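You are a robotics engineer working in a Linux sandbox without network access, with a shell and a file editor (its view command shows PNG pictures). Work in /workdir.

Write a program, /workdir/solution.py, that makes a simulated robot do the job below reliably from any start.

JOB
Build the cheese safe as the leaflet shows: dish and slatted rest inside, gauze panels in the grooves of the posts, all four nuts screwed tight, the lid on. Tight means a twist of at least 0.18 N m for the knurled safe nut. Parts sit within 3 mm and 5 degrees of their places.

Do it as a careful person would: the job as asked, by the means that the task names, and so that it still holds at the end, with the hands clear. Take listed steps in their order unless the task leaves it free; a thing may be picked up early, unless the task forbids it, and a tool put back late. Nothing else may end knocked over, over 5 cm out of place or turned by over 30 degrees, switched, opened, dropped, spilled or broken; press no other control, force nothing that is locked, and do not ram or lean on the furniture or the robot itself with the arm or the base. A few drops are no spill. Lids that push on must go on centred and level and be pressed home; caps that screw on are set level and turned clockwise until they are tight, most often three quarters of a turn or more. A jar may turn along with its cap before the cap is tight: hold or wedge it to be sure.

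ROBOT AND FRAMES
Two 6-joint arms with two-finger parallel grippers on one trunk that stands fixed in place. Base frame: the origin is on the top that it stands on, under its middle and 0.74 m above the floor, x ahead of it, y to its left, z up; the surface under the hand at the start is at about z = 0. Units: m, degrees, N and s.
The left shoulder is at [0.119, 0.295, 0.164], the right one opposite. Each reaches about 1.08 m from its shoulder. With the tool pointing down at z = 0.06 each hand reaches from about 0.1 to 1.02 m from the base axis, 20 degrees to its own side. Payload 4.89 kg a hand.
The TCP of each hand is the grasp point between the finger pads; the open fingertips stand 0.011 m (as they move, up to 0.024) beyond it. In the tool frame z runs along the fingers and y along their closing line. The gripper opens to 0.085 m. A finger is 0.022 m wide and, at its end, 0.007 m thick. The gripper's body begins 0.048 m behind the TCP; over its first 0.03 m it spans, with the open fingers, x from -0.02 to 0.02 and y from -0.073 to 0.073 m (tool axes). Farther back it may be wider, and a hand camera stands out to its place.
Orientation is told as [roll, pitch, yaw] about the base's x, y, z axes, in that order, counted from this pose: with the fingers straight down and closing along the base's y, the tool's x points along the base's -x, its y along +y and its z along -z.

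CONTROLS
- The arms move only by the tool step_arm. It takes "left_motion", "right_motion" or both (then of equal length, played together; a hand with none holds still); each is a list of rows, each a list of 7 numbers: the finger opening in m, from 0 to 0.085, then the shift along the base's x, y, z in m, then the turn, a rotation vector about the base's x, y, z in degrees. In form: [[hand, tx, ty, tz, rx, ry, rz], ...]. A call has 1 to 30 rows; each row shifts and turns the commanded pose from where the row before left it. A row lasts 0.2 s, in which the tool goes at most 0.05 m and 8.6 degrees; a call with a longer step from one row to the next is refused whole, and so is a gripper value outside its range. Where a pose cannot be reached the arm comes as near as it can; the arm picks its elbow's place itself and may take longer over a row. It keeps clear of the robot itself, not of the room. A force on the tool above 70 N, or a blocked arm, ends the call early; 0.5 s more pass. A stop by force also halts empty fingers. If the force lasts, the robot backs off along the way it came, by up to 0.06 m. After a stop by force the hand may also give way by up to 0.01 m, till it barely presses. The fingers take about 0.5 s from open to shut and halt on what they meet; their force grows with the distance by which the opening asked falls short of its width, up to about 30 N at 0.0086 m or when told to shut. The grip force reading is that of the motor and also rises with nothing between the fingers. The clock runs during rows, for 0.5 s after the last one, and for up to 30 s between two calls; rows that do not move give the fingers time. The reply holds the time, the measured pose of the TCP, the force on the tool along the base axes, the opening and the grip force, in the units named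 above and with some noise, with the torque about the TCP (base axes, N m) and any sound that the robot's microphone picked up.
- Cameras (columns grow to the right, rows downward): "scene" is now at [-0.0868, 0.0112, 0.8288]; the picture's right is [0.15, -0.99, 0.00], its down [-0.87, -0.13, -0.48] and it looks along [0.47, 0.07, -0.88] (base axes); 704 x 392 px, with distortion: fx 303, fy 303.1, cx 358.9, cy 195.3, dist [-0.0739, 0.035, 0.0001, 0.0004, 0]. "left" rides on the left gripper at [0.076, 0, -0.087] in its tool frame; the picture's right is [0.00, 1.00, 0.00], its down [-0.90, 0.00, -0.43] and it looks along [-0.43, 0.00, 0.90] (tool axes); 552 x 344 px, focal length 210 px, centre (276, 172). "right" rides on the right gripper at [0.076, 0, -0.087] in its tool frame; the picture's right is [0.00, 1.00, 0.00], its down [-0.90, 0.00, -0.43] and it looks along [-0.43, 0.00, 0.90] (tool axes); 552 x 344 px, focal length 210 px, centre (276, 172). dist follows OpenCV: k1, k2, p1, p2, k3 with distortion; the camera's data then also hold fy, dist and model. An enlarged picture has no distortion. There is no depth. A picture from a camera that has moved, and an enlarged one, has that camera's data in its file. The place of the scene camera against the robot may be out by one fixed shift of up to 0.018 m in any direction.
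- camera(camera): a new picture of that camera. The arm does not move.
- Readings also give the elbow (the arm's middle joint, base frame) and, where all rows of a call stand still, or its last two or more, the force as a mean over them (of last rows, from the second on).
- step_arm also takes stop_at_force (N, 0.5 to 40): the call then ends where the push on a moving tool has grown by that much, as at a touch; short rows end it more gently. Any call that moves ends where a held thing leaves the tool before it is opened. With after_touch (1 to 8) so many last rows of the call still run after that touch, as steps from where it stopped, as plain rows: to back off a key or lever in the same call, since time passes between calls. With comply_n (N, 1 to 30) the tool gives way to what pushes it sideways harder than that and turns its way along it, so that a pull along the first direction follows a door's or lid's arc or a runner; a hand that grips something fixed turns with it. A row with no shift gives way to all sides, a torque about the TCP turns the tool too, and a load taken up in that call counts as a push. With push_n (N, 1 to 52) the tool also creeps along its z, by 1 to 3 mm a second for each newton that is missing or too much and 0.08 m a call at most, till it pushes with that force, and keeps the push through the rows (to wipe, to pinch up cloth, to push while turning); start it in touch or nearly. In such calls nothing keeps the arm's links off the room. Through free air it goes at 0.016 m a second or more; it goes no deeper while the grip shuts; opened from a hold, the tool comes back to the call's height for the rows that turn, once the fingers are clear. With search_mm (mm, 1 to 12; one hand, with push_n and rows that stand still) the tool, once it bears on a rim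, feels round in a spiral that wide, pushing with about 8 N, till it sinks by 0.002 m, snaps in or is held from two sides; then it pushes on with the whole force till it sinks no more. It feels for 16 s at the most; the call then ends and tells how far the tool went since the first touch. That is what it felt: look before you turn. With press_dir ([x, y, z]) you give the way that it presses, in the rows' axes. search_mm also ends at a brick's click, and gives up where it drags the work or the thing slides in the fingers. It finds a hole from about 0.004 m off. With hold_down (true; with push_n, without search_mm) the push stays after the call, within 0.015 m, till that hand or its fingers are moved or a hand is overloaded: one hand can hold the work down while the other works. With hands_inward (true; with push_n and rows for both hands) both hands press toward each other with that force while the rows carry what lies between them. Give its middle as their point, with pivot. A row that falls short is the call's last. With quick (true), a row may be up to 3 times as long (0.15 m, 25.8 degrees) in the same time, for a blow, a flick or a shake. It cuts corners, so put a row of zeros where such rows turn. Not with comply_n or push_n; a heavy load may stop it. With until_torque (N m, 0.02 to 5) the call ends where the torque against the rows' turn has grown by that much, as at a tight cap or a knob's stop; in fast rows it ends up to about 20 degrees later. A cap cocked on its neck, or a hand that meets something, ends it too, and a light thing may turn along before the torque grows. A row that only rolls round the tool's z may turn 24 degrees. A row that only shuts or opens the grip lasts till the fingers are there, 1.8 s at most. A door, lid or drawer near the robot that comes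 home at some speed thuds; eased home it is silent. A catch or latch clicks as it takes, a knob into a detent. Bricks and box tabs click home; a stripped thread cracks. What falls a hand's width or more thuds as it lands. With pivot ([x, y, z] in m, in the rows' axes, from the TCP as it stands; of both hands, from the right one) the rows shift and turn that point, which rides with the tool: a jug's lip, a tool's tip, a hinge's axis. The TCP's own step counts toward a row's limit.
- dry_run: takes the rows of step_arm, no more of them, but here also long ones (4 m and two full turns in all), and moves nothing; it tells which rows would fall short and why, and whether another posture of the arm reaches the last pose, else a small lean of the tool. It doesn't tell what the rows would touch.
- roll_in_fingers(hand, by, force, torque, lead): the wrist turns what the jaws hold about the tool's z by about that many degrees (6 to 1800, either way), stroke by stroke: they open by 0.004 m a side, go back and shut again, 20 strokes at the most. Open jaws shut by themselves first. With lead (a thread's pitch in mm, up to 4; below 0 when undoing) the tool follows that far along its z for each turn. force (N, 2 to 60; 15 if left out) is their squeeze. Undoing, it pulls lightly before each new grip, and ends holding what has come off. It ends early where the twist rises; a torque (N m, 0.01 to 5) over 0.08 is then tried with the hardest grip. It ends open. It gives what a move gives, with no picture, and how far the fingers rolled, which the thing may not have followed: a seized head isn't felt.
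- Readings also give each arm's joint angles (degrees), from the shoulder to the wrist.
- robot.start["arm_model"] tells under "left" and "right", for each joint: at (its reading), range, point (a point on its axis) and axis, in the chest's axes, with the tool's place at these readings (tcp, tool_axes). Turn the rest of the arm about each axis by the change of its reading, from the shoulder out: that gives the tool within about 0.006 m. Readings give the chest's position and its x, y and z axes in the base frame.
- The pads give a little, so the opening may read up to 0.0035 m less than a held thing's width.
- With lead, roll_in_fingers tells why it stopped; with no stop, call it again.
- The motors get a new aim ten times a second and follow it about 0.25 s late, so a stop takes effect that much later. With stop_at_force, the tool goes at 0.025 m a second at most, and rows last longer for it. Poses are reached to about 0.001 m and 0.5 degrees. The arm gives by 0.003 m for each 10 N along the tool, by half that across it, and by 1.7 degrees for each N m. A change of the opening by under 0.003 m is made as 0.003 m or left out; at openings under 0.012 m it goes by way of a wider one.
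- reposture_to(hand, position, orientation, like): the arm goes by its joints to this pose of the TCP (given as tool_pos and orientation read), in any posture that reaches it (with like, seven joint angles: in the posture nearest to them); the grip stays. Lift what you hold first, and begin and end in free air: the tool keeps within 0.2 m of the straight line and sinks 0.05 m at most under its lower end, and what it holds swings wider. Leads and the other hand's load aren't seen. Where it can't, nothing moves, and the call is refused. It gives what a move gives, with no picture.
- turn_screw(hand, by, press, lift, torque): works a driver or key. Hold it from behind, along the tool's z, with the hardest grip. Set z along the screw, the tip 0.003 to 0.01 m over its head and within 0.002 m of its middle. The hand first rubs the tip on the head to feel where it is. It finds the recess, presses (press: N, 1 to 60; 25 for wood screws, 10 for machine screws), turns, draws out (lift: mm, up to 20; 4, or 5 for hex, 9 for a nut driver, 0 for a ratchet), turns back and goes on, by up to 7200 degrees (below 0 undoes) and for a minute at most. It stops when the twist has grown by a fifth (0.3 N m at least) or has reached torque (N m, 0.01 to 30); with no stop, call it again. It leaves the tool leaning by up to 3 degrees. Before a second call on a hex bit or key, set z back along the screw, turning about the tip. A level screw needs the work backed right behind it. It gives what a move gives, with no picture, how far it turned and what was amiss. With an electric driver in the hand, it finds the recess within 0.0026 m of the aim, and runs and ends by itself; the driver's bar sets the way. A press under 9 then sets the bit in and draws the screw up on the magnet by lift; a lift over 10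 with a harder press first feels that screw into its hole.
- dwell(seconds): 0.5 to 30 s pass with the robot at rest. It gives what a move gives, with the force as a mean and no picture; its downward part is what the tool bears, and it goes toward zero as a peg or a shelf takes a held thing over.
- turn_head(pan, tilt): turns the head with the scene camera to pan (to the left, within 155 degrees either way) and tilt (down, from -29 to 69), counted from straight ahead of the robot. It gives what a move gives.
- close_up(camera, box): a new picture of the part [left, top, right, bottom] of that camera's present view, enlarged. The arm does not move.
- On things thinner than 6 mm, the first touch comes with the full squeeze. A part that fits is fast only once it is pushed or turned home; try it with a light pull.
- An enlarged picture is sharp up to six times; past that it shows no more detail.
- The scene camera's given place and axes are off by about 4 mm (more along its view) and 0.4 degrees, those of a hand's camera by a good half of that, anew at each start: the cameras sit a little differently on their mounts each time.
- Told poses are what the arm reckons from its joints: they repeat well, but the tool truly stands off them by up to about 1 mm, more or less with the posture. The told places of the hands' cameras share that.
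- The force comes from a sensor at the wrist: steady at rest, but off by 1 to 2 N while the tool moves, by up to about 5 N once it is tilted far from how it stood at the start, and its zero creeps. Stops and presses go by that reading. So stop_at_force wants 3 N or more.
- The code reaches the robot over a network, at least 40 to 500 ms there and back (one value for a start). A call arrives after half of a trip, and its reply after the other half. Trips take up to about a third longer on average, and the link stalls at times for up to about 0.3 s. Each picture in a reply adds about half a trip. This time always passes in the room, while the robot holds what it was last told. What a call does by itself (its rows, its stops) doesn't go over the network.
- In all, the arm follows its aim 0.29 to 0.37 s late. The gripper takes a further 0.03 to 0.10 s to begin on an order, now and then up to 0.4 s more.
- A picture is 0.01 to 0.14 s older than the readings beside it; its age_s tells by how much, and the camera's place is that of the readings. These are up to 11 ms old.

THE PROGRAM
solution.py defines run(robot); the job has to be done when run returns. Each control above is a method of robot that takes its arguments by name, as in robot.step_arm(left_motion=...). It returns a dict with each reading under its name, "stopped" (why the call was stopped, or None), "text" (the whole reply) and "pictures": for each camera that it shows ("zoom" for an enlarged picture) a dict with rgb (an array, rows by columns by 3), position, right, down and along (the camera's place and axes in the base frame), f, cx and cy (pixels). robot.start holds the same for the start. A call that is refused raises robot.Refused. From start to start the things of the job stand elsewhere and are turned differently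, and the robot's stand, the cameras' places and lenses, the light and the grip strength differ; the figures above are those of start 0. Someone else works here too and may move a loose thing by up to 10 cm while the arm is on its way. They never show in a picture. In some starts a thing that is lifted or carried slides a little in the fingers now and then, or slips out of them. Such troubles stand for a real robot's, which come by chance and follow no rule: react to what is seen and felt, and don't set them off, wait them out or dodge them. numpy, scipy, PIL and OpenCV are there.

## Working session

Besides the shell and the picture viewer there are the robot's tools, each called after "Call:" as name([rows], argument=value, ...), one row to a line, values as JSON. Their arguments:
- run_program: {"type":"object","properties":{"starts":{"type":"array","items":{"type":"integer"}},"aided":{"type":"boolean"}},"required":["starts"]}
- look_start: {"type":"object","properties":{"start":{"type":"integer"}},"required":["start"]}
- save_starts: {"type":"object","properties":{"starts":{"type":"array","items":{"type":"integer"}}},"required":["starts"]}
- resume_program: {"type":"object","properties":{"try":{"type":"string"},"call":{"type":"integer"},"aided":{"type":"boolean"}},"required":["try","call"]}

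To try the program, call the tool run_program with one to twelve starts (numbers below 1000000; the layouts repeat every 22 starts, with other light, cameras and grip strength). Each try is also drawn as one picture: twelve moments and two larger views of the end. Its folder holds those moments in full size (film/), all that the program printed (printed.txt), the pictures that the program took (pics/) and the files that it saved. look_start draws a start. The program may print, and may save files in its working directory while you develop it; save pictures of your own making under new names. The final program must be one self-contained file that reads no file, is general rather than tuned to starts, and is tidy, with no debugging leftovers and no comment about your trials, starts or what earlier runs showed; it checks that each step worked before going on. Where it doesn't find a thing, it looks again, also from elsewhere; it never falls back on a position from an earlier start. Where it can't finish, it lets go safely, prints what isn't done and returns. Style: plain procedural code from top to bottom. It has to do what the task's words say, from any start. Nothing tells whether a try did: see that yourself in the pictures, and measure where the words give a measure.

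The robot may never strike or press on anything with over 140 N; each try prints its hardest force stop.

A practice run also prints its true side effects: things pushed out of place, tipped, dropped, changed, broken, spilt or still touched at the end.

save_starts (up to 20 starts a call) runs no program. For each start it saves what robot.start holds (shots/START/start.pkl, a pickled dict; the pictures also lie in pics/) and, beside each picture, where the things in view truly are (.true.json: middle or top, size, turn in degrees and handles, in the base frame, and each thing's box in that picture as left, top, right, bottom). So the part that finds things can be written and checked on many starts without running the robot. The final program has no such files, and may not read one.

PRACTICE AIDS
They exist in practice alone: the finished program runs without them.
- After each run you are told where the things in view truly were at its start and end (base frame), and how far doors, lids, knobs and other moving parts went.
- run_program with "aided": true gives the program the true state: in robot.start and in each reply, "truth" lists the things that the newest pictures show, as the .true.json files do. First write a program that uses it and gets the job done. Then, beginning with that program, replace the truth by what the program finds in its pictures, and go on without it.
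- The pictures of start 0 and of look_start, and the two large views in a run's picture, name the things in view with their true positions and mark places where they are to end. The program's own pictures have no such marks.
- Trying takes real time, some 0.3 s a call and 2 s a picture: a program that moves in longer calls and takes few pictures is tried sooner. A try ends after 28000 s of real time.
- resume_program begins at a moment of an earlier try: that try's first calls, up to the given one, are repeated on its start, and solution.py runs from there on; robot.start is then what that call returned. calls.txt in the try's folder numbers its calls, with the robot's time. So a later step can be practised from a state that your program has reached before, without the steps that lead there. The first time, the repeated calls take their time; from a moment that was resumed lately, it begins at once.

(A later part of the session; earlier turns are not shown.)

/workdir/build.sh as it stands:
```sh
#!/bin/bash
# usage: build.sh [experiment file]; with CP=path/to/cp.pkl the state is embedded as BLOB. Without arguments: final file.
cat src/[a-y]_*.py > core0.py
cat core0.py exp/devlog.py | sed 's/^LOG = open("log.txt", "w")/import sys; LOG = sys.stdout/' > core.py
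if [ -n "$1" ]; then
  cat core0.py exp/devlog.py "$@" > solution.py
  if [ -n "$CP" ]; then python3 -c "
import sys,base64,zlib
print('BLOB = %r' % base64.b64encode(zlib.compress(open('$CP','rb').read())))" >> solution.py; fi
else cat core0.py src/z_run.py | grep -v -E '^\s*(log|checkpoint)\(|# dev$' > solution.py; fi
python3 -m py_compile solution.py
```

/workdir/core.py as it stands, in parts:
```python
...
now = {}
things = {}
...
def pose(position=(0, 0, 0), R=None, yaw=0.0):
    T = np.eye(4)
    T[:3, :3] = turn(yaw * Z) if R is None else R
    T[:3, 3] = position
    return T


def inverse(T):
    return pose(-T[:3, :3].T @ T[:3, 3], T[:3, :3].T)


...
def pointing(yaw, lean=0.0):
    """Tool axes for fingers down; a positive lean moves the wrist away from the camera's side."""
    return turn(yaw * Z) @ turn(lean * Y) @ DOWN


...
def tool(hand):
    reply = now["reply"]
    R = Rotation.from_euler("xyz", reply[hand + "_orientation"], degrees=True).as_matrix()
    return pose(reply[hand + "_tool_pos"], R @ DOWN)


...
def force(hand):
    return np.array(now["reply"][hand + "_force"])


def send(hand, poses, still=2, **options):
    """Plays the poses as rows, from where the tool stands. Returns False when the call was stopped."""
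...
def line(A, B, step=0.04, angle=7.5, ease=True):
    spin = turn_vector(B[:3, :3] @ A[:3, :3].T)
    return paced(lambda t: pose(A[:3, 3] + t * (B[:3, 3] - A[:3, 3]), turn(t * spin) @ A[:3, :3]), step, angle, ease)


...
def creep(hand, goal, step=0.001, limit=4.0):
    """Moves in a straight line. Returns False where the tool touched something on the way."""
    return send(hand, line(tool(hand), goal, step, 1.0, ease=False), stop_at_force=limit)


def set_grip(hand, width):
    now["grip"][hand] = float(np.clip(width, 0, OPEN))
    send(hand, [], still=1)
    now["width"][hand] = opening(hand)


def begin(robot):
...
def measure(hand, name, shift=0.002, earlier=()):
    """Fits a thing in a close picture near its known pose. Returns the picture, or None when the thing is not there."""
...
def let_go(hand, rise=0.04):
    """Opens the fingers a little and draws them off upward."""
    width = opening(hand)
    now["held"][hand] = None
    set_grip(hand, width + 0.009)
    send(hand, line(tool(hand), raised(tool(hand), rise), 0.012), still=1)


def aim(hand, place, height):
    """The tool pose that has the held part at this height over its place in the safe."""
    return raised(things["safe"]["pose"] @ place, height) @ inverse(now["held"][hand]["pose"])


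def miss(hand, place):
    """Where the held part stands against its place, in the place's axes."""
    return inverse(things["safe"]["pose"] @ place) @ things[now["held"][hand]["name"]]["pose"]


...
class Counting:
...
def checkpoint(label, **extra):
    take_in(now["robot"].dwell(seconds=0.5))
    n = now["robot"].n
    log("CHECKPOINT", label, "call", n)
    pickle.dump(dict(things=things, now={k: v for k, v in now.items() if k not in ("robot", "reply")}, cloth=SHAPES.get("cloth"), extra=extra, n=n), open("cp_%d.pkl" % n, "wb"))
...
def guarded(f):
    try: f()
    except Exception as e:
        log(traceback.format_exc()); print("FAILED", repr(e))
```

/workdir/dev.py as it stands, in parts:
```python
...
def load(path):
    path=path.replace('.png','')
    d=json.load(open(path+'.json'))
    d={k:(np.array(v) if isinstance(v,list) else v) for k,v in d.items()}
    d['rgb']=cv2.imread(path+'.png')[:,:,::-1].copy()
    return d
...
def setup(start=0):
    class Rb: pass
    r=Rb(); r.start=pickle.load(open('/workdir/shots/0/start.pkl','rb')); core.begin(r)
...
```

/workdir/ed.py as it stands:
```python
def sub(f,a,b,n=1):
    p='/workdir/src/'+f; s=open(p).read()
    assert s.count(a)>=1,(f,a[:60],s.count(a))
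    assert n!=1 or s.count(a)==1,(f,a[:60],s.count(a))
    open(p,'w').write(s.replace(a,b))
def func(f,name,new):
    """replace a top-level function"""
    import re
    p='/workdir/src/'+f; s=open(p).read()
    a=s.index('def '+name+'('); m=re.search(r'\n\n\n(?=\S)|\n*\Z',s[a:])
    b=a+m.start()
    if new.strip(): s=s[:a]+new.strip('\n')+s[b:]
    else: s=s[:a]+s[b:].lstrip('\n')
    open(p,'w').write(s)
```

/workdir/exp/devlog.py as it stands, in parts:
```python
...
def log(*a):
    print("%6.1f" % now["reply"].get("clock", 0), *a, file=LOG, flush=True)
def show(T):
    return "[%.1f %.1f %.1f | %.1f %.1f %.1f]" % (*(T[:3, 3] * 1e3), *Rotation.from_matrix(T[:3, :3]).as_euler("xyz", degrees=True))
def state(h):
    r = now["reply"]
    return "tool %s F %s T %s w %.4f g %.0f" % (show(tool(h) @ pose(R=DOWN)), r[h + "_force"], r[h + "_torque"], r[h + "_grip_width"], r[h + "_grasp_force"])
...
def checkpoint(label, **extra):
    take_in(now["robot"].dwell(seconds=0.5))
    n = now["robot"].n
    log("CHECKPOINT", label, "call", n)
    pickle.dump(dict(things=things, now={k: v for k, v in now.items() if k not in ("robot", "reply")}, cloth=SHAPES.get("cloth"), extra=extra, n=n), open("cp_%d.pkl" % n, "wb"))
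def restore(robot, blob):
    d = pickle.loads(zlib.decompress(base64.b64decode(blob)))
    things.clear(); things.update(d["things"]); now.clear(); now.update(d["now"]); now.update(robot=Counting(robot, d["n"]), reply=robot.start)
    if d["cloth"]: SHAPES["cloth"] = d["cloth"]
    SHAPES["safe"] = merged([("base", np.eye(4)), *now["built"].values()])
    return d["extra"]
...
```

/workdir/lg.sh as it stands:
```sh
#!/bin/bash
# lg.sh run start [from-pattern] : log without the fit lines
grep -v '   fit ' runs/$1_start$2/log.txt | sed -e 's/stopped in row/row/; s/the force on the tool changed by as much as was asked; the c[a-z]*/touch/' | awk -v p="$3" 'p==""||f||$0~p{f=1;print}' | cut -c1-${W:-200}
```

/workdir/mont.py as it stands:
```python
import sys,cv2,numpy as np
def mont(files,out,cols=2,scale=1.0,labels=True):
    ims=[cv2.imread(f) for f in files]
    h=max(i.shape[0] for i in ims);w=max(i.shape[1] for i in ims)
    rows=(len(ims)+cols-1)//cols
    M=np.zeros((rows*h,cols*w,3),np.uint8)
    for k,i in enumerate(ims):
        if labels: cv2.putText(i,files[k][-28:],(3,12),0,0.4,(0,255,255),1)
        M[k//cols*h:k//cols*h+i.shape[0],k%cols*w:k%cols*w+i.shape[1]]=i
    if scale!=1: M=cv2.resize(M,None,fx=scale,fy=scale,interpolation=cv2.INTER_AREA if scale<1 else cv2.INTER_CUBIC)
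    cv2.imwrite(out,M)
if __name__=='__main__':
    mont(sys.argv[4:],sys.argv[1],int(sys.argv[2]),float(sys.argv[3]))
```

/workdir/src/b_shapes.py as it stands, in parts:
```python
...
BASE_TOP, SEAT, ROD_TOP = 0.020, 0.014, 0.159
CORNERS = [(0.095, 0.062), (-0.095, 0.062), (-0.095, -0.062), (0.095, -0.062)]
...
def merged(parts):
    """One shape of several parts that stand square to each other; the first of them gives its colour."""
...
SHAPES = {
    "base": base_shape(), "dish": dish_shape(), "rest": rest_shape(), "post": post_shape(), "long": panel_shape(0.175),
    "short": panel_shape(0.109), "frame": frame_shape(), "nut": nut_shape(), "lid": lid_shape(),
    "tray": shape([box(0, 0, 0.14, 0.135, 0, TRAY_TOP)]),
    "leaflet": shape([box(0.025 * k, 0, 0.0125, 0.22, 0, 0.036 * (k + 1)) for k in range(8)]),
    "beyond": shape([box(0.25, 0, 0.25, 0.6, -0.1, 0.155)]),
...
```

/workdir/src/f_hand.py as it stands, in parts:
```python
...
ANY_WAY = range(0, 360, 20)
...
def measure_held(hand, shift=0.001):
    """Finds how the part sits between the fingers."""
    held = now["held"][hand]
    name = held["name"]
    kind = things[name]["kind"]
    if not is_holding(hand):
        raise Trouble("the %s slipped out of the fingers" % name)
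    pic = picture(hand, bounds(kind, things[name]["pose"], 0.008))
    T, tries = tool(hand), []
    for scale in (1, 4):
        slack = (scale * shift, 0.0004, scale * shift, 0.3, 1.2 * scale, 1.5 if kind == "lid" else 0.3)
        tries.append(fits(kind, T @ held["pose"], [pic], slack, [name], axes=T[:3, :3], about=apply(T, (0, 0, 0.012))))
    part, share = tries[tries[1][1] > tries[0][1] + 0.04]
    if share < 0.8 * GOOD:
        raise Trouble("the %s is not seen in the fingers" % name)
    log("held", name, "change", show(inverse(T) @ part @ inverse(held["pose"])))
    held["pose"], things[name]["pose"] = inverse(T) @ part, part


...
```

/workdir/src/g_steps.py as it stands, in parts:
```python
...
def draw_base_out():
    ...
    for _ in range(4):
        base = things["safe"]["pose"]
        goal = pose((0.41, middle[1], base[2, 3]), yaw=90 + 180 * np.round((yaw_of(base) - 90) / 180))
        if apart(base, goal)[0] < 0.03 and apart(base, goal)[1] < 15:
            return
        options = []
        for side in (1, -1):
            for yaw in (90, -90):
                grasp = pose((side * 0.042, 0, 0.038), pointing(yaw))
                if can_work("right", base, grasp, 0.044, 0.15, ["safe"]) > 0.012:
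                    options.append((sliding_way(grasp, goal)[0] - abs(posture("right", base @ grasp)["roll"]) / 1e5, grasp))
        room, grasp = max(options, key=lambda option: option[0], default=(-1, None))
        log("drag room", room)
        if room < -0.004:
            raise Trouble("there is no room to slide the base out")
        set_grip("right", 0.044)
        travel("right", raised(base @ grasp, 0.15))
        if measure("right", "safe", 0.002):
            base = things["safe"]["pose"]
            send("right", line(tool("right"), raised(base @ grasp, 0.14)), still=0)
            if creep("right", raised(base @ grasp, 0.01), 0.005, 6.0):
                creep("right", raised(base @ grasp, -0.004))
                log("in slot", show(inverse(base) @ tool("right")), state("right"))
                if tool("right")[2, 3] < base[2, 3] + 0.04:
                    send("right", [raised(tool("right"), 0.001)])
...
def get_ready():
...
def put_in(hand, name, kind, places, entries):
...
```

View /workdir/start0/pics/000_scene.png

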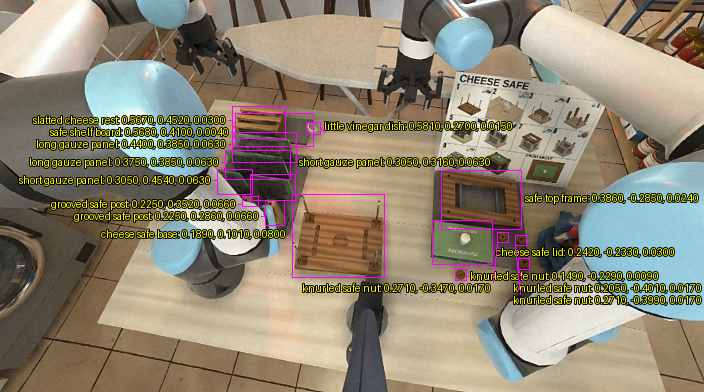

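```bash
cd /workdir && python3 - <<'E'
from ed import *
sub('f_hand.py','tries[tries[1][1] > tries[0][1] + 0.04]','tries[int(tries[1][1] > tries[0][1] + 0.04)]')
sub('g_steps.py','grasp = pose((side * 0.042, 0, 0.038), pointing(yaw))','grasp = pose((side * 0.0412, 0, 0.038), pointing(yaw))')
sub('g_steps.py','set_grip("right", 0.044)\n        travel','set_grip("right", 0.047)\n        travel')
E
cat > exp/s1.py <<'E'
POSTS = [pose((x, y, SEAT), yaw=yaw) for (x, y), yaw in zip(CORNERS, (180, 270, 0, 90))]
def run(robot):
    begin(Counting(robot))
    def body():
        get_ready()
        checkpoint("ready")
        put_in("left", "dish", "dish", [pose(SEAT * Z, yaw=a) for a in ANY_WAY], [0.006])
        put_in("left", "rest", "rest", [pose(SEAT * Z, yaw=a) for a in (0, 180)], [0.006])
        free = list(POSTS)
        for name in sorted([n for n in things if n.startswith("post")], key=lambda n: things[n]["pose"][1, 3]):
            place = put_in("left", name, "post", free, [0.145, 0.006])
            free = [p for p in free if p is not place]
    guarded(body)
E
./build.sh exp/s1.py; cat tab.py; python3 tab.py | head -60
```

```text
import json,glob,pickle,sys,collections
allb=collections.defaultdict(list)
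for s in range(40):
    try: d=pickle.load(open(f'shots/{s}/start.pkl','rb'))
    except: continue
    seen={}
    for c in ['scene','left','right']:
        for t in json.load(open(f'shots/{s}/pics/000_{c}.true.json'))['things']:
            seen[(t['name'],tuple(t.get('centre',[0])))]=t
    p=d['pictures']['scene']
    if s>=20: print(s,'L',d['left_tool_pos'],'R',d['right_tool_pos'],'cam',p['position'],p['f'],d.get('head pan, tilt'))
    for k,t in seen.items(): allb[t['name']].append((s,t))
for n,l in allb.items():
    if n in ('grooved safe post','long gauze panel','short gauze panel','safe top frame','cheese safe lid'): continue
    print(n)
    for s,t in l:
        if n in('cheese safe base','knurled safe nut','slatted cheese rest','little vinegar dish'):
            if s>=20: print('  ',s,t['centre'],t['yaw'],t['tilt'])
        else: print('  ',s,{k:v for k,v in t.items() if k not in('name','box')})
20 L [0.6128, 0.3991, 0.3199] R [0.5557, -0.0785, 0.3358] cam [-0.1829 -0.7209  1.2768] 468.0 None
21 L [0.5467, 0.2497, 0.282] R [0.6535, -0.2815, 0.2716] cam [-0.1855 -0.7627  1.2881] 491.5 None
22 L [0.6134, 0.4847, 0.3222] R [0.5558, -0.0754, 0.2598] cam [ 0.0754 -0.8592  0.7638] 383.3 None
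23 L [0.5786, 0.4499, 0.2482] R [0.5598, -0.0454, 0.3337] cam [-0.0882  0.0124  0.8278] 325.5 [9.8, 62.4]
24 L [0.6532, 0.2829, 0.2714] R [0.6537, -0.282, 0.2714] cam [-0.3082  0.774   1.3493] 491.5 None
25 L [0.6179, 0.5152, 0.3193] R [0.5439, -0.136, 0.287] cam [-0.4588  1.1478  1.4384] 491.5 None
26 L [0.6535, 0.2819, 0.2718] R [0.5611, -0.0128, 0.3254] cam [-0.4031 -1.0086  1.4835] 491.5 None
27 L [0.5073, 0.2389, 0.3466] R [0.5449, -0.1311, 0.2954] cam [ 0.0608 -0.6649  1.0244] 378.7 None
28 L [0.569, 0.4438, 0.3138] R [0.5527, -0.0943, 0.2974] cam [-0.0805 -0.8014  1.284 ] 467.0 None
29 L [0.5261, 0.4306, 0.2631] R [0.5518, -0.1028, 0.2945] cam [ 0.0818 -0.8295  0.7212] 491.5 None
30 L [0.587, 0.3478, 0.3344] R [0.4682, -0.0776, 0.3534] cam [-0.0978 -0.6955  1.3288] 476.4 None
31 L [0.6188, 0.3185, 0.312] R [0.6038, -0.2371, 0.3005] cam [-0.3228  0.8139  1.175 ] 491.5 None
32 L [0.242, 0.3047, 0.332] R [0.3883, 0.0172, 0.3509] cam [-0.6042  1.0153  1.5059] 491.5 None
33 L [0.4963, 0.2623, 0.2729] R [0.5428, -0.1397, 0.3145] cam [ 0.0935 -0.8499  0.749 ] 475.0 None
34 L [0.4945, 0.4996, 0.2619] R [0.4745, 0.0163, 0.3285] cam [-0.3821  0.7021  0.7018] 491.5 None
35 L [0.336, 0.4501, 0.2883] R [0.4729, 0.0427, 0.2513] cam [ 0.0598 -0.7945  0.6942] 491.5 None
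36 L [0.4468, 0.514, 0.3533] R [0.5609, -0.0219, 0.3182] cam [-0.0912  0.0132  0.8256] 308.2 [10.9, 64.2]
37 L [0.6385, 0.3165, 0.3343] R [0.5699, -0.2105, 0.3161] cam [-0.4518  1.1194  1.3545] 491.5 None
38 L [0.5888, 0.2656, 0.3142] R [0.6383, -0.1984, 0.248] cam [-0.3109  0.5861  0.7769] 491.5 None
39 L [0.5102, 0.2332, 0.2822] R [0.6271, -0.2655, 0.3064] cam [-0.6328  0.9816  1.4097] 491.5 None
cheese safe base
   20 [0.228, 0.053, 0.08] -85.0 0
   21 [0.193, -0.013, 0.08] -92.0 0
   22 [0.189, 0.101, 0.08] -86.0 0
   23 [0.186, 0.068, 0.08] -67.0 0
   24 [0.21, 0.177, 0.08] -27.0 0
   25 [0.201, 0.06, 0.08] 99.0 0
   26 [0.196, 0.146, 0.08] 82.0 0
   27 [0.215, 0.055, 0.08] -102.0 0
   28 [0.192, 0.049, 0.08] 93.0 0
   29 [0.2, 0.059, 0.08] -126.0 0
   30 [0.212, 0.044, 0.08] 88.0 0
   31 [0.201, 0.023, 0.08] 116.0 0
   32 [0.211, 0.13, 0.08] 81.0 0
   33 [0.194, -0.01, 0.08] -176.0 0
   34 [0.167, 0.071, 0.08] -102.0 0
   35 [0.251, 0.161, 0.08] -124.0 0
   36 [0.224, 0.12, 0.08] 59.0 0
   37 [0.216, -0.039, 0.08] 122.0 0
   38 [0.209, 0.025, 0.08] -36.0 0
   39 [0.191, -0.056, 0.08] 179.0 0
little vinegar dish
   20 [0.61, 0.303, 0.018] 0.0 0
   21 [0.555, 0.202, 0.017] -57.0 25
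   22 [0.581, 0.27, 0.015] -147.0 17
   23 [0.551, 0.24, 0.014] 110.0 14
   24 [0.562, 0.373, 0.018] 34.0 0
   25 [0.635, 0.269, 0.018] -9.0 0
   26 [0.618, 0.343, 0.018] 3.0 0
   27 [0.636, 0.251, 0.018] -103.0 0
   28 [0.542, 0.299, 0.018] 124.0 0
   29 [0.607, 0.298, 0.018] 68.0 0
   30 [0.581, 0.27, 0.018] 28.0 0
   31 [0.644, 0.26, 0.018] -96.0 0
   32 [0.596, 0.342, 0.014] 166.0 16
   33 [0.606, 0.246, 0.014] -132.0 15
   34 [0.6, 0.366, 0.018] 94.0 0
   35 [0.566, 0.367, 0.018] 29.0 0
   36 [0.595, 0.341, 0.018] 24.0 0
   37 [0.563, 0.163, 0.018] 159.0 0
```

Call:
run_program(starts=[121,122,123])

```text
start 121: the program ran to its end; ended at 214 s after 120 calls; force stops 0; side effects: cs post3 is still touched; picture: runs/012_start121/film.png
truly, at the start (base frame, m): cheese safe base middle [0.194, -0.01, 0.08], turned -176.0 degrees; grooved safe post middle [0.225, 0.484, 0.066], turned 90.0 degrees; grooved safe post middle [0.225, 0.418, 0.066], turned 90.0 degrees; grooved safe post middle [0.225, 0.352, 0.066], turned 90.0 degrees; grooved safe post middle [0.225, 0.286, 0.066], turned 90.0 degrees; long gauze panel middle [0.375, 0.385, 0.063], turned -90.0 degrees; long gauze panel middle [0.44, 0.385, 0.063], turned -90.0 degrees; short gauze panel middle [0.305, 0.454, 0.063], turned -90.0 degrees; short gauze panel middle [0.305, 0.316, 0.063], turned -90.0 degrees; little vinegar dish middle [0.606, 0.246, 0.014], turned -132.0 degrees; slatted cheese rest middle [0.571, 0.403, 0.03], turned 100.0 degrees; safe top frame middle [0.386, -0.285, 0.024], turned -90.0 degrees; cheese safe lid middle [0.242, -0.233, 0.03], turned -90.0 degrees; knurled safe nut middle [0.092, -0.314, 0.009], turned 161.0 degrees; knurled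 safe nut middle [0.401, -0.136, 0.009], turned 173.0 degrees; knurled safe nut middle [0.271, -0.347, 0.017], turned -90.0 degrees
truly, at the end (base frame, m): cheese safe base middle [0.409, 0.049, 0.08], turned -90.0 degrees; grooved safe post middle [0.225, 0.484, 0.066], turned 90.0 degrees; grooved safe post middle [0.225, 0.418, 0.066], turned 90.0 degrees; grooved safe post middle [0.225, 0.352, 0.066], turned 90.0 degrees; grooved safe post middle [0.471, -0.046, 0.193], turned 90.0 degrees; long gauze panel middle [0.375, 0.385, 0.063], turned -90.0 degrees; long gauze panel middle [0.44, 0.385, 0.063], turned -90.0 degrees; short gauze panel middle [0.305, 0.454, 0.063], turned -90.0 degrees; short gauze panel middle [0.305, 0.316, 0.063], turned -90.0 degrees; little vinegar dish middle [0.409, 0.049, 0.025], turned 14.0 degrees; slatted cheese rest middle [0.409, 0.05, 0.037], turned -90.0 degrees; safe top frame middle [0.386, -0.285, 0.024], turned -90.0 degrees; cheese safe lid middle [0.242, -0.233, 0.03], turned -90.0 degrees; knurled safe nut middle [0.092, -0.314, 0.009], turned 161.0 degrees; knurled safe nut middle [0.401, -0.136, 0.009], turned 173.0 degrees; knurled safe nut middle [0.271, -0.347, 0.017], turned -90.0 degrees
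FAILED Trouble('the post 4 did not go in')

start 122: the program ran to its end; ended at 227 s after 119 calls; force stops 0; side effects: none; picture: runs/012_start122/film.png
truly, at the start (base frame, m): cheese safe base middle [0.167, 0.071, 0.08], turned -102.0 degrees; grooved safe post middle [0.225, 0.534, 0.066], turned 90.0 degrees; grooved safe post middle [0.225, 0.468, 0.066], turned 90.0 degrees; grooved safe post middle [0.225, 0.402, 0.066], turned 90.0 degrees; grooved safe post middle [0.225, 0.336, 0.066], turned 90.0 degrees; long gauze panel middle [0.375, 0.435, 0.063], turned -90.0 degrees; long gauze panel middle [0.44, 0.435, 0.063], turned -90.0 degrees; short gauze panel middle [0.305, 0.504, 0.063], turned -90.0 degrees; short gauze panel middle [0.305, 0.366, 0.063], turned -90.0 degrees; little vinegar dish middle [0.6, 0.366, 0.018], turned 94.0 degrees; slatted cheese rest middle [0.554, 0.484, 0.03], turned -92.0 degrees; safe top frame middle [0.386, -0.235, 0.024], turned -90.0 degrees; cheese safe lid middle [0.242, -0.183, 0.03], turned -90.0 degrees; knurled safe nut middle [0.117, -0.251, 0.009], turned 101.0 degrees; knurled safe nut middle [0.225, -0.342, 0.017], turned -102.0 degrees; knurled safe nut middle [0.271, -0.297, 0.017], turned -90.0 degrees
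truly, at the end (base frame, m): cheese safe base middle [0.41, 0.102, 0.08], turned -90.0 degrees; grooved safe post middle [0.225, 0.534, 0.066], turned 90.0 degrees; grooved safe post middle [0.225, 0.468, 0.066], turned 90.0 degrees; grooved safe post middle [0.225, 0.402, 0.066], turned 90.0 degrees; grooved safe post middle [0.225, 0.336, 0.066], turned 90.0 degrees; long gauze panel middle [0.375, 0.435, 0.063], turned -90.0 degrees; long gauze panel middle [0.44, 0.435, 0.063], turned -90.0 degrees; short gauze panel middle [0.305, 0.504, 0.063], turned -90.0 degrees; short gauze panel middle [0.305, 0.366, 0.063], turned -90.0 degrees; little vinegar dish middle [0.409, 0.102, 0.025], turned 104.0 degrees; slatted cheese rest middle [0.41, 0.102, 0.037], turned 90.0 degrees; safe top frame middle [0.386, -0.235, 0.024], turned -90.0 degrees; cheese safe lid middle [0.242, -0.183, 0.03], turned -90.0 degrees; knurled safe nut middle [0.225, -0.342, 0.017], turned -102.0 degrees; knurled safe nut middle [0.271, -0.349, 0.017], turned -90.0 degrees; safe panel board middle [0.33, 0.435, 0.01], turned -90.0 degrees
FAILED Trouble('the post 4 does not come free')

start 123: the program ran to its end; ended at 182 s after 79 calls; force stops 0; side effects: none; picture: runs/012_start123/film.png
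truly, at the start (base frame, m): cheese safe base middle [0.251, 0.161, 0.08], turned -124.0 degrees; grooved safe post middle [0.225, 0.584, 0.066], turned 90.0 degrees; grooved safe post middle [0.225, 0.518, 0.066], turned 90.0 degrees; grooved safe post middle [0.225, 0.452, 0.066], turned 90.0 degrees; grooved safe post middle [0.225, 0.386, 0.066], turned 90.0 degrees; long gauze panel middle [0.375, 0.485, 0.063], turned -90.0 degrees; long gauze panel middle [0.44, 0.485, 0.063], turned -90.0 degrees; short gauze panel middle [0.305, 0.554, 0.063], turned -90.0 degrees; short gauze panel middle [0.305, 0.416, 0.063], turned -90.0 degrees; little vinegar dish middle [0.566, 0.367, 0.018], turned 29.0 degrees; slatted cheese rest middle [0.601, 0.56, 0.027], turned 107.0 degrees; safe top frame middle [0.386, -0.185, 0.024], turned -90.0 degrees; cheese safe lid middle [0.242, -0.133, 0.03], turned -90.0 degrees; knurled safe nut middle [0.197, -0.255, 0.017], turned 10.0 degrees; knurled safe nut middle [0.215, -0.299, 0.017], turned -90.0 degrees; knurled safe nut middle [0.256, -0.248, 0.017], turned 43.0 degrees
truly, at the end (base frame, m): cheese safe base middle [0.41, 0.15, 0.08], turned -90.0 degrees; grooved safe post middle [0.225, 0.584, 0.066], turned 90.0 degrees; grooved safe post middle [0.225, 0.518, 0.066], turned 90.0 degrees; grooved safe post middle [0.225, 0.452, 0.066], turned 90.0 degrees; grooved safe post middle [0.225, 0.386, 0.066], turned 90.0 degrees; long gauze panel middle [0.375, 0.485, 0.063], turned -90.0 degrees; long gauze panel middle [0.44, 0.485, 0.063], turned -90.0 degrees; short gauze panel middle [0.305, 0.554, 0.063], turned -90.0 degrees; short gauze panel middle [0.305, 0.416, 0.063], turned -90.0 degrees; little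 vinegar dish middle [0.409, 0.149, 0.025], turned -2.0 degrees; slatted cheese rest middle [0.601, 0.56, 0.027], turned 107.0 degrees; safe top frame middle [0.386, -0.185, 0.024], turned -90.0 degrees; cheese safe lid middle [0.242, -0.133, 0.03], turned -90.0 degrees; knurled safe nut middle [0.197, -0.255, 0.017], turned 10.0 degrees; knurled safe nut middle [0.215, -0.299, 0.017], turned -90.0 degrees; knurled safe nut middle [0.256, -0.248, 0.017], turned 43.0 degrees
FAILED ValueError('matmul: Input operand 1 does not have enough dimensions (has 0, gufunc core with signature (n?,k),(k,m?)->(n?,m?) requires 1)')
```

```bash
cd /workdir && ./lg.sh 012 121 "CHECKPOINT ready"; echo; ./lg.sh 012 122 "CHECKPOINT rest done"; echo; ./lg.sh 012 123 "CHECKPOINT dish done"
```

```text
 106.5 CHECKPOINT ready call 49
 106.5 plan dish cost 0.86 [-9.3 0.0 32.0 | 0.0 -28.0 0.0]
 114.2 plan dish cost 0.24 [0.0 0.0 30.6 | 0.0 0.0 -40.0]
 123.5 at grasp dish [0.6 0.2 0.5 | -0.1 0.1 0.0] tool [594.1 154.4 29.4 | -0.2 2.0 -40.0] F [-0.3, 0.0, -0.3] T [-0.02, -0.03, 0.01] w 0.0580 g 0
 125.3 closed tool [593.9 154.5 29.5 | -0.2 2.3 -40.0] F [-0.4, 0.7, -0.4] T [-0.1, -0.04, 0.03] w 0.0408 g 23
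 127.8 held dish change [0.2 0.1 -0.1 | -0.0 -0.2 -0.0]
 131.2 held dish change [-0.5 0.1 -0.1 | -0.0 0.1 -0.0]
 132.8 held dish change [0.3 0.2 0.1 | -0.0 0.0 -0.0]
 132.8 lined up [0.3 -0.2 20.0 | 0.1 0.1 0.2]
 134.1 CHECKPOINT dish lined up call 70
 135.9 before entry [-0.2 0.3 8.6 | -0.3 -0.2 -0.3] tool [407.2 50.2 53.1 | 0.0 0.2 -30.3] F [0.0, 0.9, -0.2] T [-0.14, 0.0, 0.0] w 0.0408 g 23
 138.4 after entry True [0.6 -0.5 2.4 | 0.1 0.1 -0.3] tool [408.4 49.4 46.9 | 0.1 0.7 -30.3] F [-0.2, 0.1, 0.1] T [-0.03, -0.03, 0.01] w 0.0408 g 22
 140.2 STOP row 6 (left hand): touch tool [408.4 49.2 44.9 | 0.1 0.7 -29.8] F [-0.3, 0.4, 0.5] T [-0.06, -0.07, 0.02] w 0.0408 g 23
 140.2 seated True [0.6 -0.7 0.4 | 0.1 0.1 0.2] tool [408.4 49.2 44.9 | 0.1 0.7 -29.8] F [-0.3, 0.4, 0.5] T [-0.06, -0.07, 0.02] w 0.0408 g 23
 143.3 placed dish [1.6 -1.9 0.7 | -9.2 -8.6 1.0]
 144.5 CHECKPOINT dish done call 77
 144.5 plan rest cost 0.46 [0.0 0.0 57.3 | 0.0 0.0 0.0]
 156.9 at grasp rest [0.1 -0.0 0.3 | 0.1 0.1 -0.1] tool [571.2 403.1 64.5 | 0.0 -0.1 100.1] F [-0.1, 0.7, -0.3] T [-0.12, -0.03, 0.02] w 0.0260 g 0
 158.0 closed tool [571.2 403.1 64.6 | 0.0 -0.1 99.6] F [-0.3, 0.7, 0.1] T [-0.14, -0.09, 0.03] w 0.0180 g 23
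 160.7 held rest change [0.2 -0.3 -0.1 | 0.0 -0.2 0.1]
 170.3 held rest change [0.6 0.1 0.1 | 0.0 -0.0 0.2]
 172.0 held rest change [-0.2 0.1 0.1 | -0.0 0.1 0.1]
 172.0 lined up [0.1 -0.2 20.1 | -0.1 0.4 -0.3]
 173.3 CHECKPOINT rest lined up call 93
 175.1 before entry [1.0 0.4 9.1 | -0.1 -0.2 0.1] tool [409.6 48.5 80.8 | -0.3 -0.1 -89.9] F [-0.6, 0.8, -0.7] T [-0.12, -0.09, 0.02] w 0.0180 g 23
 177.8 after entry True [-0.0 -0.2 1.5 | 0.2 0.1 -0.0] tool [408.6 49.2 73.2 | 0.0 0.2 -90.0] F [0.0, 0.6, -0.5] T [-0.16, -0.08, -0.05] w 0.0180 g 23
 179.6 STOP row 6 (left hand): touch tool [408.7 49.6 71.5 | 0.0 0.0 -89.9] F [-0.4, 0.8, 1.6] T [0.02, 0.06, 0.01] w 0.0180 g 23
 179.6 seated True [-0.2 -0.1 -0.2 | 0.2 -0.1 0.1] tool [408.7 49.6 71.5 | 0.0 0.0 -89.9] F [-0.4, 0.8, 1.6] T [0.02, 0.06, 0.01] w 0.0180 g 23
 182.7 placed rest [-0.4 -0.4 -0.3 | 0.3 -0.1 -0.0]
 183.9 CHECKPOINT rest done call 100
 183.9 plan post 4 cost 0.19 [0.0 0.0 116.0 | 0.0 0.0 -90.0]
 195.3 at grasp post 4 [-0.4 -0.6 0.3 | -0.1 -0.1 0.0] tool [224.3 285.9 124.7 | 0.1 -1.2 -0.4] F [-0.5, 0.9, 0.5] T [-0.16, -0.07, 0.02] w 0.0404 g 0
 196.5 closed tool [224.3 285.8 124.8 | 0.1 -1.2 -0.4] F [-0.4, 0.5, 0.5] T [-0.11, -0.06, 0.01] w 0.0240 g 23
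 199.0 held post 4 change [0.0 0.4 0.4 | -0.0 0.6 0.0]
 204.0 held post 4 change [0.4 -0.1 1.2 | -0.1 0.0 0.0]
 205.7 held post 4 change [0.1 -0.1 0.2 | 0.0 -0.1 -0.0]
 205.7 lined up [0.5 -0.7 159.0 | -0.4 -0.1 0.1]
 207.0 CHECKPOINT post 4 lined up call 117
 208.8 before entry [-1.1 0.3 148.0 | -0.1 0.3 -0.4] tool [471.2 -45.9 280.0 | -0.3 -0.7 -0.3] F [0.2, 0.9, 0.0] T [-0.17, 0.03, 0.02] w 0.0240 g 23
 212.1 after entry True [-0.1 0.9 136.5 | 0.3 -0.1 0.1] tool [471.4 -45.7 268.5 | 0.1 -0.3 0.2] F [-0.5, 0.6, -0.4] T [-0.12, -0.1, 0.02] w 0.0240 g 23
 213.9 STOP row 6 (left hand): touch tool [471.5 -46.1 253.6 | 0.0 -0.4 0.2] F [0.2, 0.6, 0.5] T [-0.16, -0.15, 0.02] w 0.0240 g 23
 213.9 Traceback (most recent call last):
  File "solution.py", line 1402, in guarded
    try: f()
         ~^^
  File "solution.py", line 1415, in body
    place = put_in("left", name, "post", free, [0.145, 0.006])
  File "solution.py", line 1363, in put_in
    raise Trouble("the %s did not go in" % name)
<run_path>.Trouble: the post 4 did not go in


 204.6 CHECKPOINT rest done call 109
 204.6 plan post 4 cost 0.54 [0.0 0.0 116.0 | 0.0 0.0 90.0]
 223.2 at grasp post 4 [0.1 1.1 0.6 | 0.0 -0.2 -0.2] tool [225.6 335.6 123.8 | 0.0 -1.6 -179.4] F [0.1, 1.0, -0.5] T [-0.14, 0.01, 0.02] w 0.0405 g 0
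 224.4 closed tool [225.5 335.7 123.9 | 0.0 -1.7 -179.4] F [0.5, 1.3, 0.3] T [-0.15, 0.11, 0.03] w 0.0240 g 26
 226.7 STOP row 9 (left hand): the held thing left the tool; the commanded pose is now the  tool [226.2 335.7 159.4 | 0.0 -1.6 -179.4] F [-0.6, 1.2, -0.7] T [-0.14, -0.06, 0.0] w 0.0000 g 20
 226.7 Traceback (most recent call last):
  File "solution.py", line 1402, in guarded
    try: f()
         ~^^
  File "solution.py", line 1415, in body
    place = put_in("left", name, "post", free, [0.145, 0.006])
  File "solution.py", line 1355, in put_in
    if pick(hand, name, grasp):
       ~~~~^^^^^^^^^^^^^^^^^^^
  File "solution.py", line 1190, in pick
    raise Trouble("the %s does not come free" % name)
<run_path>.Trouble: the post 4 does not come free


 174.0 CHECKPOINT dish done call 75
 178.8 plan rest cost inf False
 182.2 Traceback (most recent call last):
  File "solution.py", line 1402, in guarded
    try: f()
         ~^^
  File "solution.py", line 1412, in body
    put_in("left", "rest", "rest", [pose(SEAT * Z, yaw=a) for a in (0, 180)], [0.006])
    ~~~~~~^^^^^^^^^^^^^^^^^^^^^^^^^^^^^^^^^^^^^^^^^^^^^^^^^^^^^^^^^^^^^^^^^^^^^^^^^^^^
  File "solution.py", line 1355, in put_in
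    if pick(hand, name, grasp):
       ~~~~^^^^^^^^^^^^^^^^^^^
  File "solution.py", line 1172, in pick
    travel(hand, along_axis(first, 0.04) @ grasp)
                 ~~~~~~~~~~~~~~~~~~~~~~~~^~~~~~~
ValueError: matmul: Input operand 1 does not have enough dimensions (has 0, gufunc core with signature (n?,k),(k,m?)->(n?,m?) requires 1)
```

```bash
cd /workdir && tail -20 runs/012_start123/log.txt | head -12 | cut -c1-200; ls runs/012_start123/ runs/012_start123/pics | head -80; cat runs/012_start122/printed.txt | head; tail -8 runs/012_start122/calls.txt
```

```text
 178.8    fit rest [599.3 559.6 4.3 | 5.8 -0.3 106.5] share 0.65 0.70 0.59 361 colour 0.99 zoom 1.2
 178.8    fit rest [604.7 549.4 1.6 | 3.2 0.4 106.4] share 0.26 0.46 0.14 355 colour 0.85 zoom 1.2
 178.8    fit rest [598.6 569.5 2.1 | 3.3 0.7 106.3] share 0.30 0.47 0.19 368 colour 0.86 zoom 1.2
 178.8    fit rest [598.7 559.3 4.2 | 6.9 0.1 106.4] share 0.59 0.77 0.46 361 colour 0.99 zoom 3.7
 178.8 plan rest cost inf False
 182.2 Traceback (most recent call last):
  File "solution.py", line 1402, in guarded
    try: f()
         ~^^
  File "solution.py", line 1412, in body
    put_in("left", "rest", "rest", [pose(SEAT * Z, yaw=a) for a in (0, 180)], [0.006])
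    ~~~~~~^^^^^^^^^^^^^^^^^^^^^^^^^^^^^^^^^^^^^^^^^^^^^^^^^^^^^^^^^^^^^^^^^^^^^^^^^^^^
runs/012_start123/:
calls.txt
cp_51.pkl
cp_68.pkl
cp_75.pkl
film
film.png
log.txt
pics
printed.txt
solution.py

runs/012_start123/pics:
000_left.json
000_left.png
000_right.json
000_right.png
000_scene.json
000_scene.png
005_right.json
005_right.png
006_zoom.json
006_zoom.png
007_zoom.json
007_zoom.png
008_zoom.json
008_zoom.png
011_left.json
011_left.png
012_zoom.json
012_zoom.png
013_zoom.json
013_zoom.png
014_zoom.json
014_zoom.png
015_zoom.json
015_zoom.png
016_zoom.json
016_zoom.png
021_zoom.json
021_zoom.png
025_zoom.json
025_zoom.png
028_zoom.json
028_zoom.png
038_zoom.json
038_zoom.png
051_zoom.json
051_zoom.png
056_zoom.json
056_zoom.png
060_zoom.json
060_zoom.png
063_zoom.json
063_zoom.png
073_zoom.json
073_zoom.png
075_zoom.json
075_zoom.png
081_zoom.json
081_zoom.png
084_zoom.json
084_zoom.png
085_left.json
085_left.png
087_zoom.json
087_zoom.png
088_left.json
088_left.png
097_zoom.json
097_zoom.png
100_zoom.json
100_zoom.png
101_zoom.json
101_zoom.png
FAILED Trouble('the post 4 does not come free')
112 216.5 s step_arm
113 216.6 s close_up
114 218.1 s step_arm
115 218.2 s close_up
116 219.5 s step_arm
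117 223.2 s step_arm
118 224.4 s step_arm
119 226.7 s step_arm
```

View /workdir/runs/012_start123/film.png

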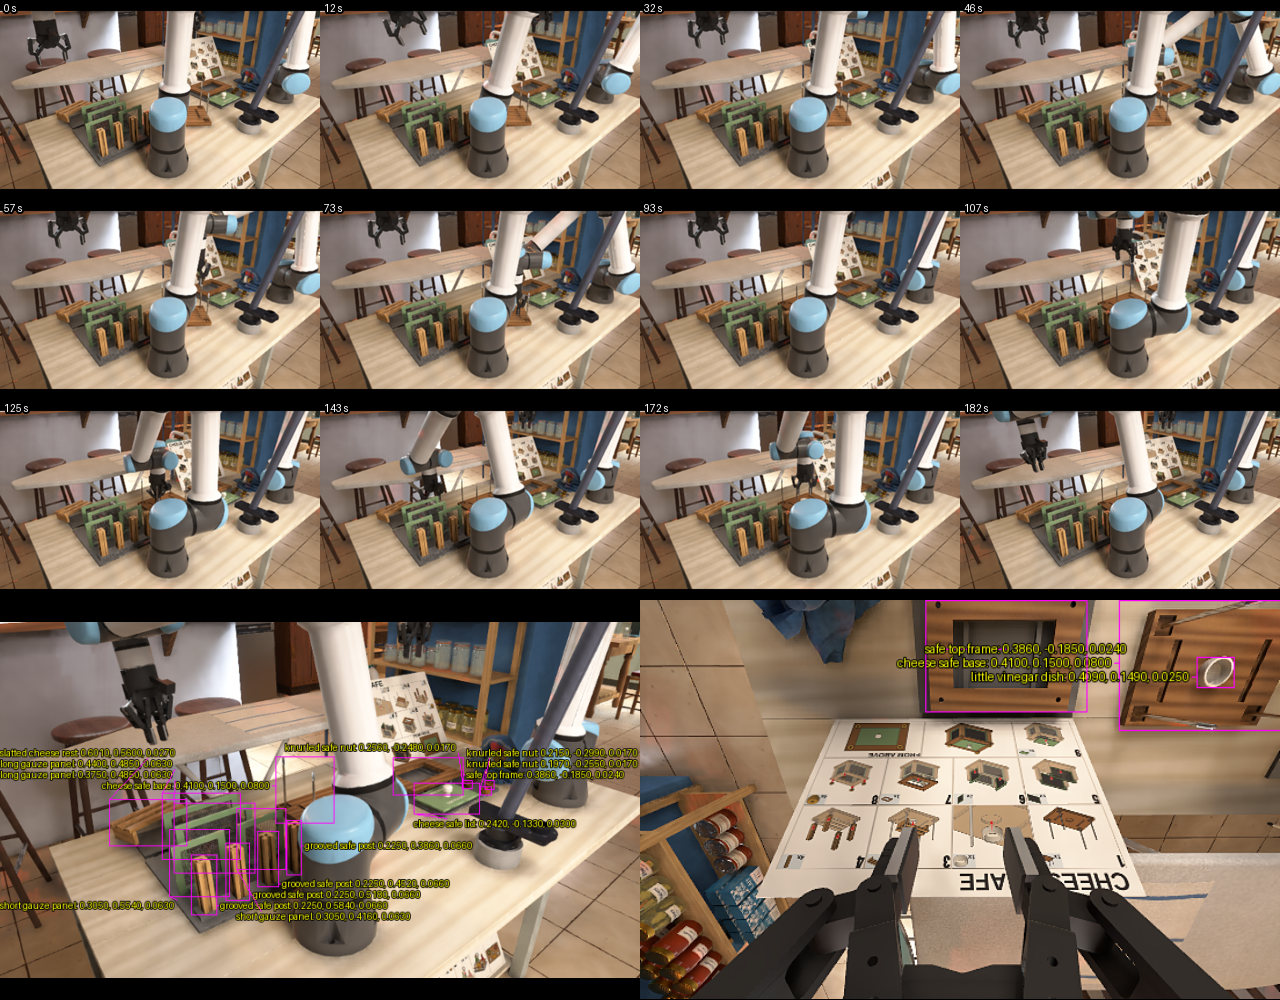

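```bash
cd /workdir && python3 - <<'E'
s=open('exp/devlog.py').read()
s=s.replace('''if k not in ("robot", "reply")}, cloth''','''if k not in ("robot", "reply")}, reply={k: v for k, v in now["reply"].items() if k != "pictures"}, cloth''')
open('exp/devlog.py','w').write(s)
E
cat >> dev.py <<'E'
def lcp(path):
    d=pickle.load(open(path,'rb')); setup()
    core.things.clear(); core.things.update(d['things']); r=core.now['reply']; core.now.update(d['now']); core.now['reply']=d.get('reply',r)
    if d['cloth']: core.SHAPES['cloth']=d['cloth']
    core.SHAPES['safe']=core.merged([('base',np.eye(4)),*core.now['built'].values()])
    return d['extra']
E
cat > exp/p1.py <<'E'
def run(robot):
    ex = restore(robot, BLOB); place = ex["place"]
    def body():
        hand = "left"
        creep(hand, aim(hand, place, 0.148), 0.005, 8.0)
        for h in list(np.arange(0.140, 0.0, -0.008)) + [0.002, 0, -0.002]:
            ok = send(hand, line(tool(hand), aim(hand, place, h), 0.004), still=3)
            log("%.0f" % (h*1e3), ok, show(miss(hand, place)), state(hand))
            if abs(force(hand)[2]) > 20: break
        let_go(hand)
        measure(hand, "post 4", 0.001)
        log("placed", show(inverse(things["safe"]["pose"] @ place) @ things["post 4"]["pose"]))
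    guarded(body)
E
CP=runs/012_start121/cp_117.pkl ./build.sh exp/p1.py
```

```text
(no output)
```

Call:
resume_program(try="012_start121", call=117)

```text
start 121: the program ran to its end; ended at 255 s after 25 calls; force stops 0; side effects: none; picture: runs/013_start121/film.png
truly, at the start (base frame, m): cheese safe base middle [0.194, -0.01, 0.08], turned -176.0 degrees; grooved safe post middle [0.225, 0.484, 0.066], turned 90.0 degrees; grooved safe post middle [0.225, 0.418, 0.066], turned 90.0 degrees; grooved safe post middle [0.225, 0.352, 0.066], turned 90.0 degrees; grooved safe post middle [0.225, 0.286, 0.066], turned 90.0 degrees; long gauze panel middle [0.375, 0.385, 0.063], turned -90.0 degrees; long gauze panel middle [0.44, 0.385, 0.063], turned -90.0 degrees; short gauze panel middle [0.305, 0.454, 0.063], turned -90.0 degrees; short gauze panel middle [0.305, 0.316, 0.063], turned -90.0 degrees; little vinegar dish middle [0.606, 0.246, 0.014], turned -132.0 degrees; slatted cheese rest middle [0.571, 0.403, 0.03], turned 100.0 degrees; safe top frame middle [0.386, -0.285, 0.024], turned -90.0 degrees; cheese safe lid middle [0.242, -0.233, 0.03], turned -90.0 degrees; knurled safe nut middle [0.092, -0.314, 0.009], turned 161.0 degrees; knurled safe nut middle [0.401, -0.136, 0.009], turned 173.0 degrees; knurled safe nut middle [0.271, -0.347, 0.017], turned -90.0 degrees
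truly, at the end (base frame, m): cheese safe base middle [0.409, 0.049, 0.08], turned -90.0 degrees; grooved safe post middle [0.225, 0.484, 0.066], turned 90.0 degrees; grooved safe post middle [0.225, 0.418, 0.066], turned 90.0 degrees; grooved safe post middle [0.225, 0.352, 0.066], turned 90.0 degrees; grooved safe post middle [0.472, -0.046, 0.073], turned 90.0 degrees; long gauze panel middle [0.375, 0.385, 0.063], turned -90.0 degrees; long gauze panel middle [0.44, 0.385, 0.063], turned -90.0 degrees; short gauze panel middle [0.305, 0.454, 0.063], turned -90.0 degrees; short gauze panel middle [0.305, 0.316, 0.063], turned -90.0 degrees; little vinegar dish middle [0.41, 0.048, 0.025], turned 14.0 degrees; slatted cheese rest middle [0.409, 0.049, 0.037], turned -90.0 degrees; safe top frame middle [0.386, -0.285, 0.024], turned -90.0 degrees; cheese safe lid middle [0.242, -0.233, 0.03], turned -90.0 degrees; knurled safe nut middle [0.092, -0.314, 0.009], turned 161.0 degrees; knurled safe nut middle [0.401, -0.136, 0.009], turned 173.0 degrees; knurled safe nut middle [0.271, -0.347, 0.017], turned -90.0 degrees
```

```bash
cd /workdir && ./lg.sh 013 121
```

```text
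 210.7 140 True [0.3 0.8 140.1 | 0.3 -0.1 0.1] tool [471.5 -45.3 272.1 | 0.1 -0.3 0.2] F [-0.3, 0.5, -0.3] T [-0.08, -0.05, 0.01] w 0.0240 g 23
 212.8 132 True [0.7 -0.0 132.1 | 0.0 -0.4 0.1] tool [471.7 -45.6 264.1 | 0.4 -0.6 0.2] F [-0.3, 0.6, 0.0] T [-0.17, -0.09, 0.01] w 0.0240 g 22
 215.0 124 True [-0.2 -0.5 124.0 | -0.4 0.0 0.1] tool [471.4 -45.6 256.0 | -0.0 -1.0 0.2] F [-0.5, 0.9, -0.3] T [-0.13, -0.09, 0.02] w 0.0240 g 22
 217.1 116 True [-0.3 -0.5 116.3 | -0.1 0.3 0.1] tool [472.0 -45.1 248.3 | -0.3 -0.7 0.2] F [-0.5, 0.5, -0.1] T [-0.07, -0.09, 0.0] w 0.0240 g 22
 219.2 108 True [-0.5 0.3 108.2 | 0.2 0.0 -0.4] tool [471.8 -45.9 240.2 | 0.0 -0.4 -0.3] F [0.2, 1.0, -0.8] T [-0.15, -0.08, 0.02] w 0.0240 g 23
 221.4 100 True [-0.2 0.2 99.2 | 0.3 0.0 0.1] tool [472.1 -45.6 231.2 | -0.0 -0.3 0.2] F [-0.6, 1.1, -0.2] T [-0.17, -0.09, 0.01] w 0.0240 g 22
 223.3 92 True [0.4 0.2 92.2 | -0.1 -0.2 0.1] tool [471.3 -45.4 224.2 | 0.2 -0.7 0.2] F [-0.3, 0.2, 0.0] T [-0.23, -0.07, 0.01] w 0.0240 g 23
 225.4 84 True [0.2 -0.1 84.1 | -0.3 -0.1 -0.3] tool [471.2 -45.4 216.1 | 0.1 -0.9 -0.2] F [-0.3, 1.2, -0.1] T [-0.19, 0.01, 0.02] w 0.0240 g 23
 227.6 76 True [-0.1 -0.1 76.4 | -0.1 0.1 0.2] tool [471.6 -45.3 208.4 | -0.1 -0.7 0.3] F [-1.3, 1.0, -0.4] T [-0.19, -0.12, 0.0] w 0.0240 g 23
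 229.7 68 True [0.0 -0.0 67.6 | -0.1 0.1 -0.3] tool [471.5 -45.2 199.6 | -0.1 -0.7 -0.2] F [-0.8, 1.1, 0.0] T [-0.16, -0.1, 0.01] w 0.0240 g 23
 231.7 60 True [0.0 -0.1 60.7 | -0.1 0.0 0.2] tool [471.6 -45.4 192.7 | -0.0 -0.7 0.3] F [-0.2, 0.7, -0.1] T [-0.11, -0.03, 0.0] w 0.0240 g 24
 233.8 52 True [0.6 0.1 51.2 | 0.1 -0.2 -0.2] tool [471.8 -45.2 183.2 | 0.2 -0.5 -0.1] F [-0.2, 0.8, 0.0] T [-0.12, -0.01, 0.01] w 0.0240 g 23
 235.7 44 True [-0.4 -0.0 44.8 | 0.1 -0.2 -0.2] tool [471.9 -46.2 176.8 | 0.2 -0.5 -0.1] F [-2.1, 0.8, 0.6] T [-0.11, 0.05, 0.02] w 0.0240 g 23
 237.8 36 True [0.2 -0.6 35.6 | -0.3 0.2 0.3] tool [471.7 -44.8 167.6 | -0.2 -0.9 0.4] F [-0.4, -0.1, -0.2] T [-0.1, -0.1, 0.01] w 0.0240 g 23
 239.8 28 True [0.4 -0.2 28.0 | 0.0 -0.1 -0.2] tool [471.9 -45.2 160.0 | 0.1 -0.6 -0.1] F [0.1, 1.0, -0.2] T [-0.17, -0.03, 0.02] w 0.0240 g 23
 241.7 20 True [-0.8 0.3 20.3 | 0.2 0.2 -0.2] tool [471.8 -45.8 152.3 | -0.2 -0.4 -0.1] F [0.1, 0.7, 0.2] T [-0.08, -0.1, 0.0] w 0.0240 g 23
 243.8 12 True [-0.0 -0.1 11.3 | -0.1 -0.2 0.2] tool [471.6 -45.8 143.3 | 0.2 -0.7 0.3] F [-0.3, 1.2, 0.0] T [-0.19, -0.03, 0.01] w 0.0240 g 23
 245.8 4 True [0.1 -0.0 4.3 | -0.1 -0.2 0.2] tool [471.5 -45.7 136.3 | 0.2 -0.7 0.3] F [-0.2, 0.7, 0.0] T [-0.11, -0.04, 0.02] w 0.0240 g 23
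 247.5 2 True [-0.2 0.3 2.5 | 0.3 0.2 -0.3] tool [472.0 -45.2 134.5 | -0.2 -0.3 -0.2] F [-0.9, -0.6, -0.1] T [-0.05, -0.04, 0.02] w 0.0240 g 22
 249.2 0 True [-0.2 -0.1 1.9 | -0.3 0.2 0.3] tool [471.1 -45.2 133.9 | -0.2 -0.9 0.4] F [-0.5, 0.3, 5.0] T [-0.15, 0.08, 0.03] w 0.0240 g 23
 251.0 -2 True [-0.1 -0.2 1.7 | -0.1 -0.1 -0.2] tool [471.7 -45.7 133.7 | 0.1 -0.7 -0.1] F [-2.2, 2.0, 12.7] T [-0.13, 0.0, 0.02] w 0.0240 g 23
 254.9 placed [-0.2 -0.1 1.2 | -0.0 -0.0 -0.2]
```

```bash
cd /workdir && ls v | head -80; ls runs; ls runs/001*/pics | head -40
```

```text
a.png
b.png
c.png
mount0.pkl
002_start1
004_start0
005_start0
006_start0
007_start11
007_start14
007_start15
007_start17
007_start19
007_start2
007_start21
007_start4
007_start6
007_start8
008_start0
009_start110
009_start111
009_start112
009_start113
009_start114
009_start115
009_start116
009_start117
009_start118
009_start119
009_start120
010_start121
010_start122
011_start121
011_start122
012_start121
012_start122
012_start123
013_start121ls: cannot access 'runs/001*/pics': No such file or directory
```

```bash
cd /workdir && ls runs/002_start1/pics runs/004_start0/pics runs/005_start0/pics | grep png | tr '\n' ' '; python3 mont.py v/a.png 5 0.5 runs/002_start1/pics/0*[^0]_*.png 2>&1 | tail -1
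```

```text
000_left.png 000_right.png 000_scene.png 000_left.png 000_right.png 000_scene.png 002_right.png 003_zoom.png 004_zoom.png 005_zoom.png 006_zoom.png 007_zoom.png 008_zoom.png 011_zoom.png 012_zoom.png 014_right.png 017_right.png 019_left.png 021_left.png 000_left.png 000_right.png 000_scene.png 004_right.png 005_zoom.png 006_zoom.png 008_zoom.png 009_zoom.png 010_zoom.png 011_zoom.png 015_right.png 016_zoom.png 021_right.png 022_zoom.png 023_zoom.png 028_right.png 029_zoom.png 033_right.png 034_zoom.png 035_zoom.png 040_right.png 041_zoom.png 045_left.png 046_zoom.png 047_zoom.png 052_left.png 053_zoom.png 054_zoom.png 059_left.png 060_zoom.png 064_left.png 065_zoom.png 070_left.png 071_zoom.png 072_zoom.png AttributeError: 'NoneType' object has no attribute 'shape'
```

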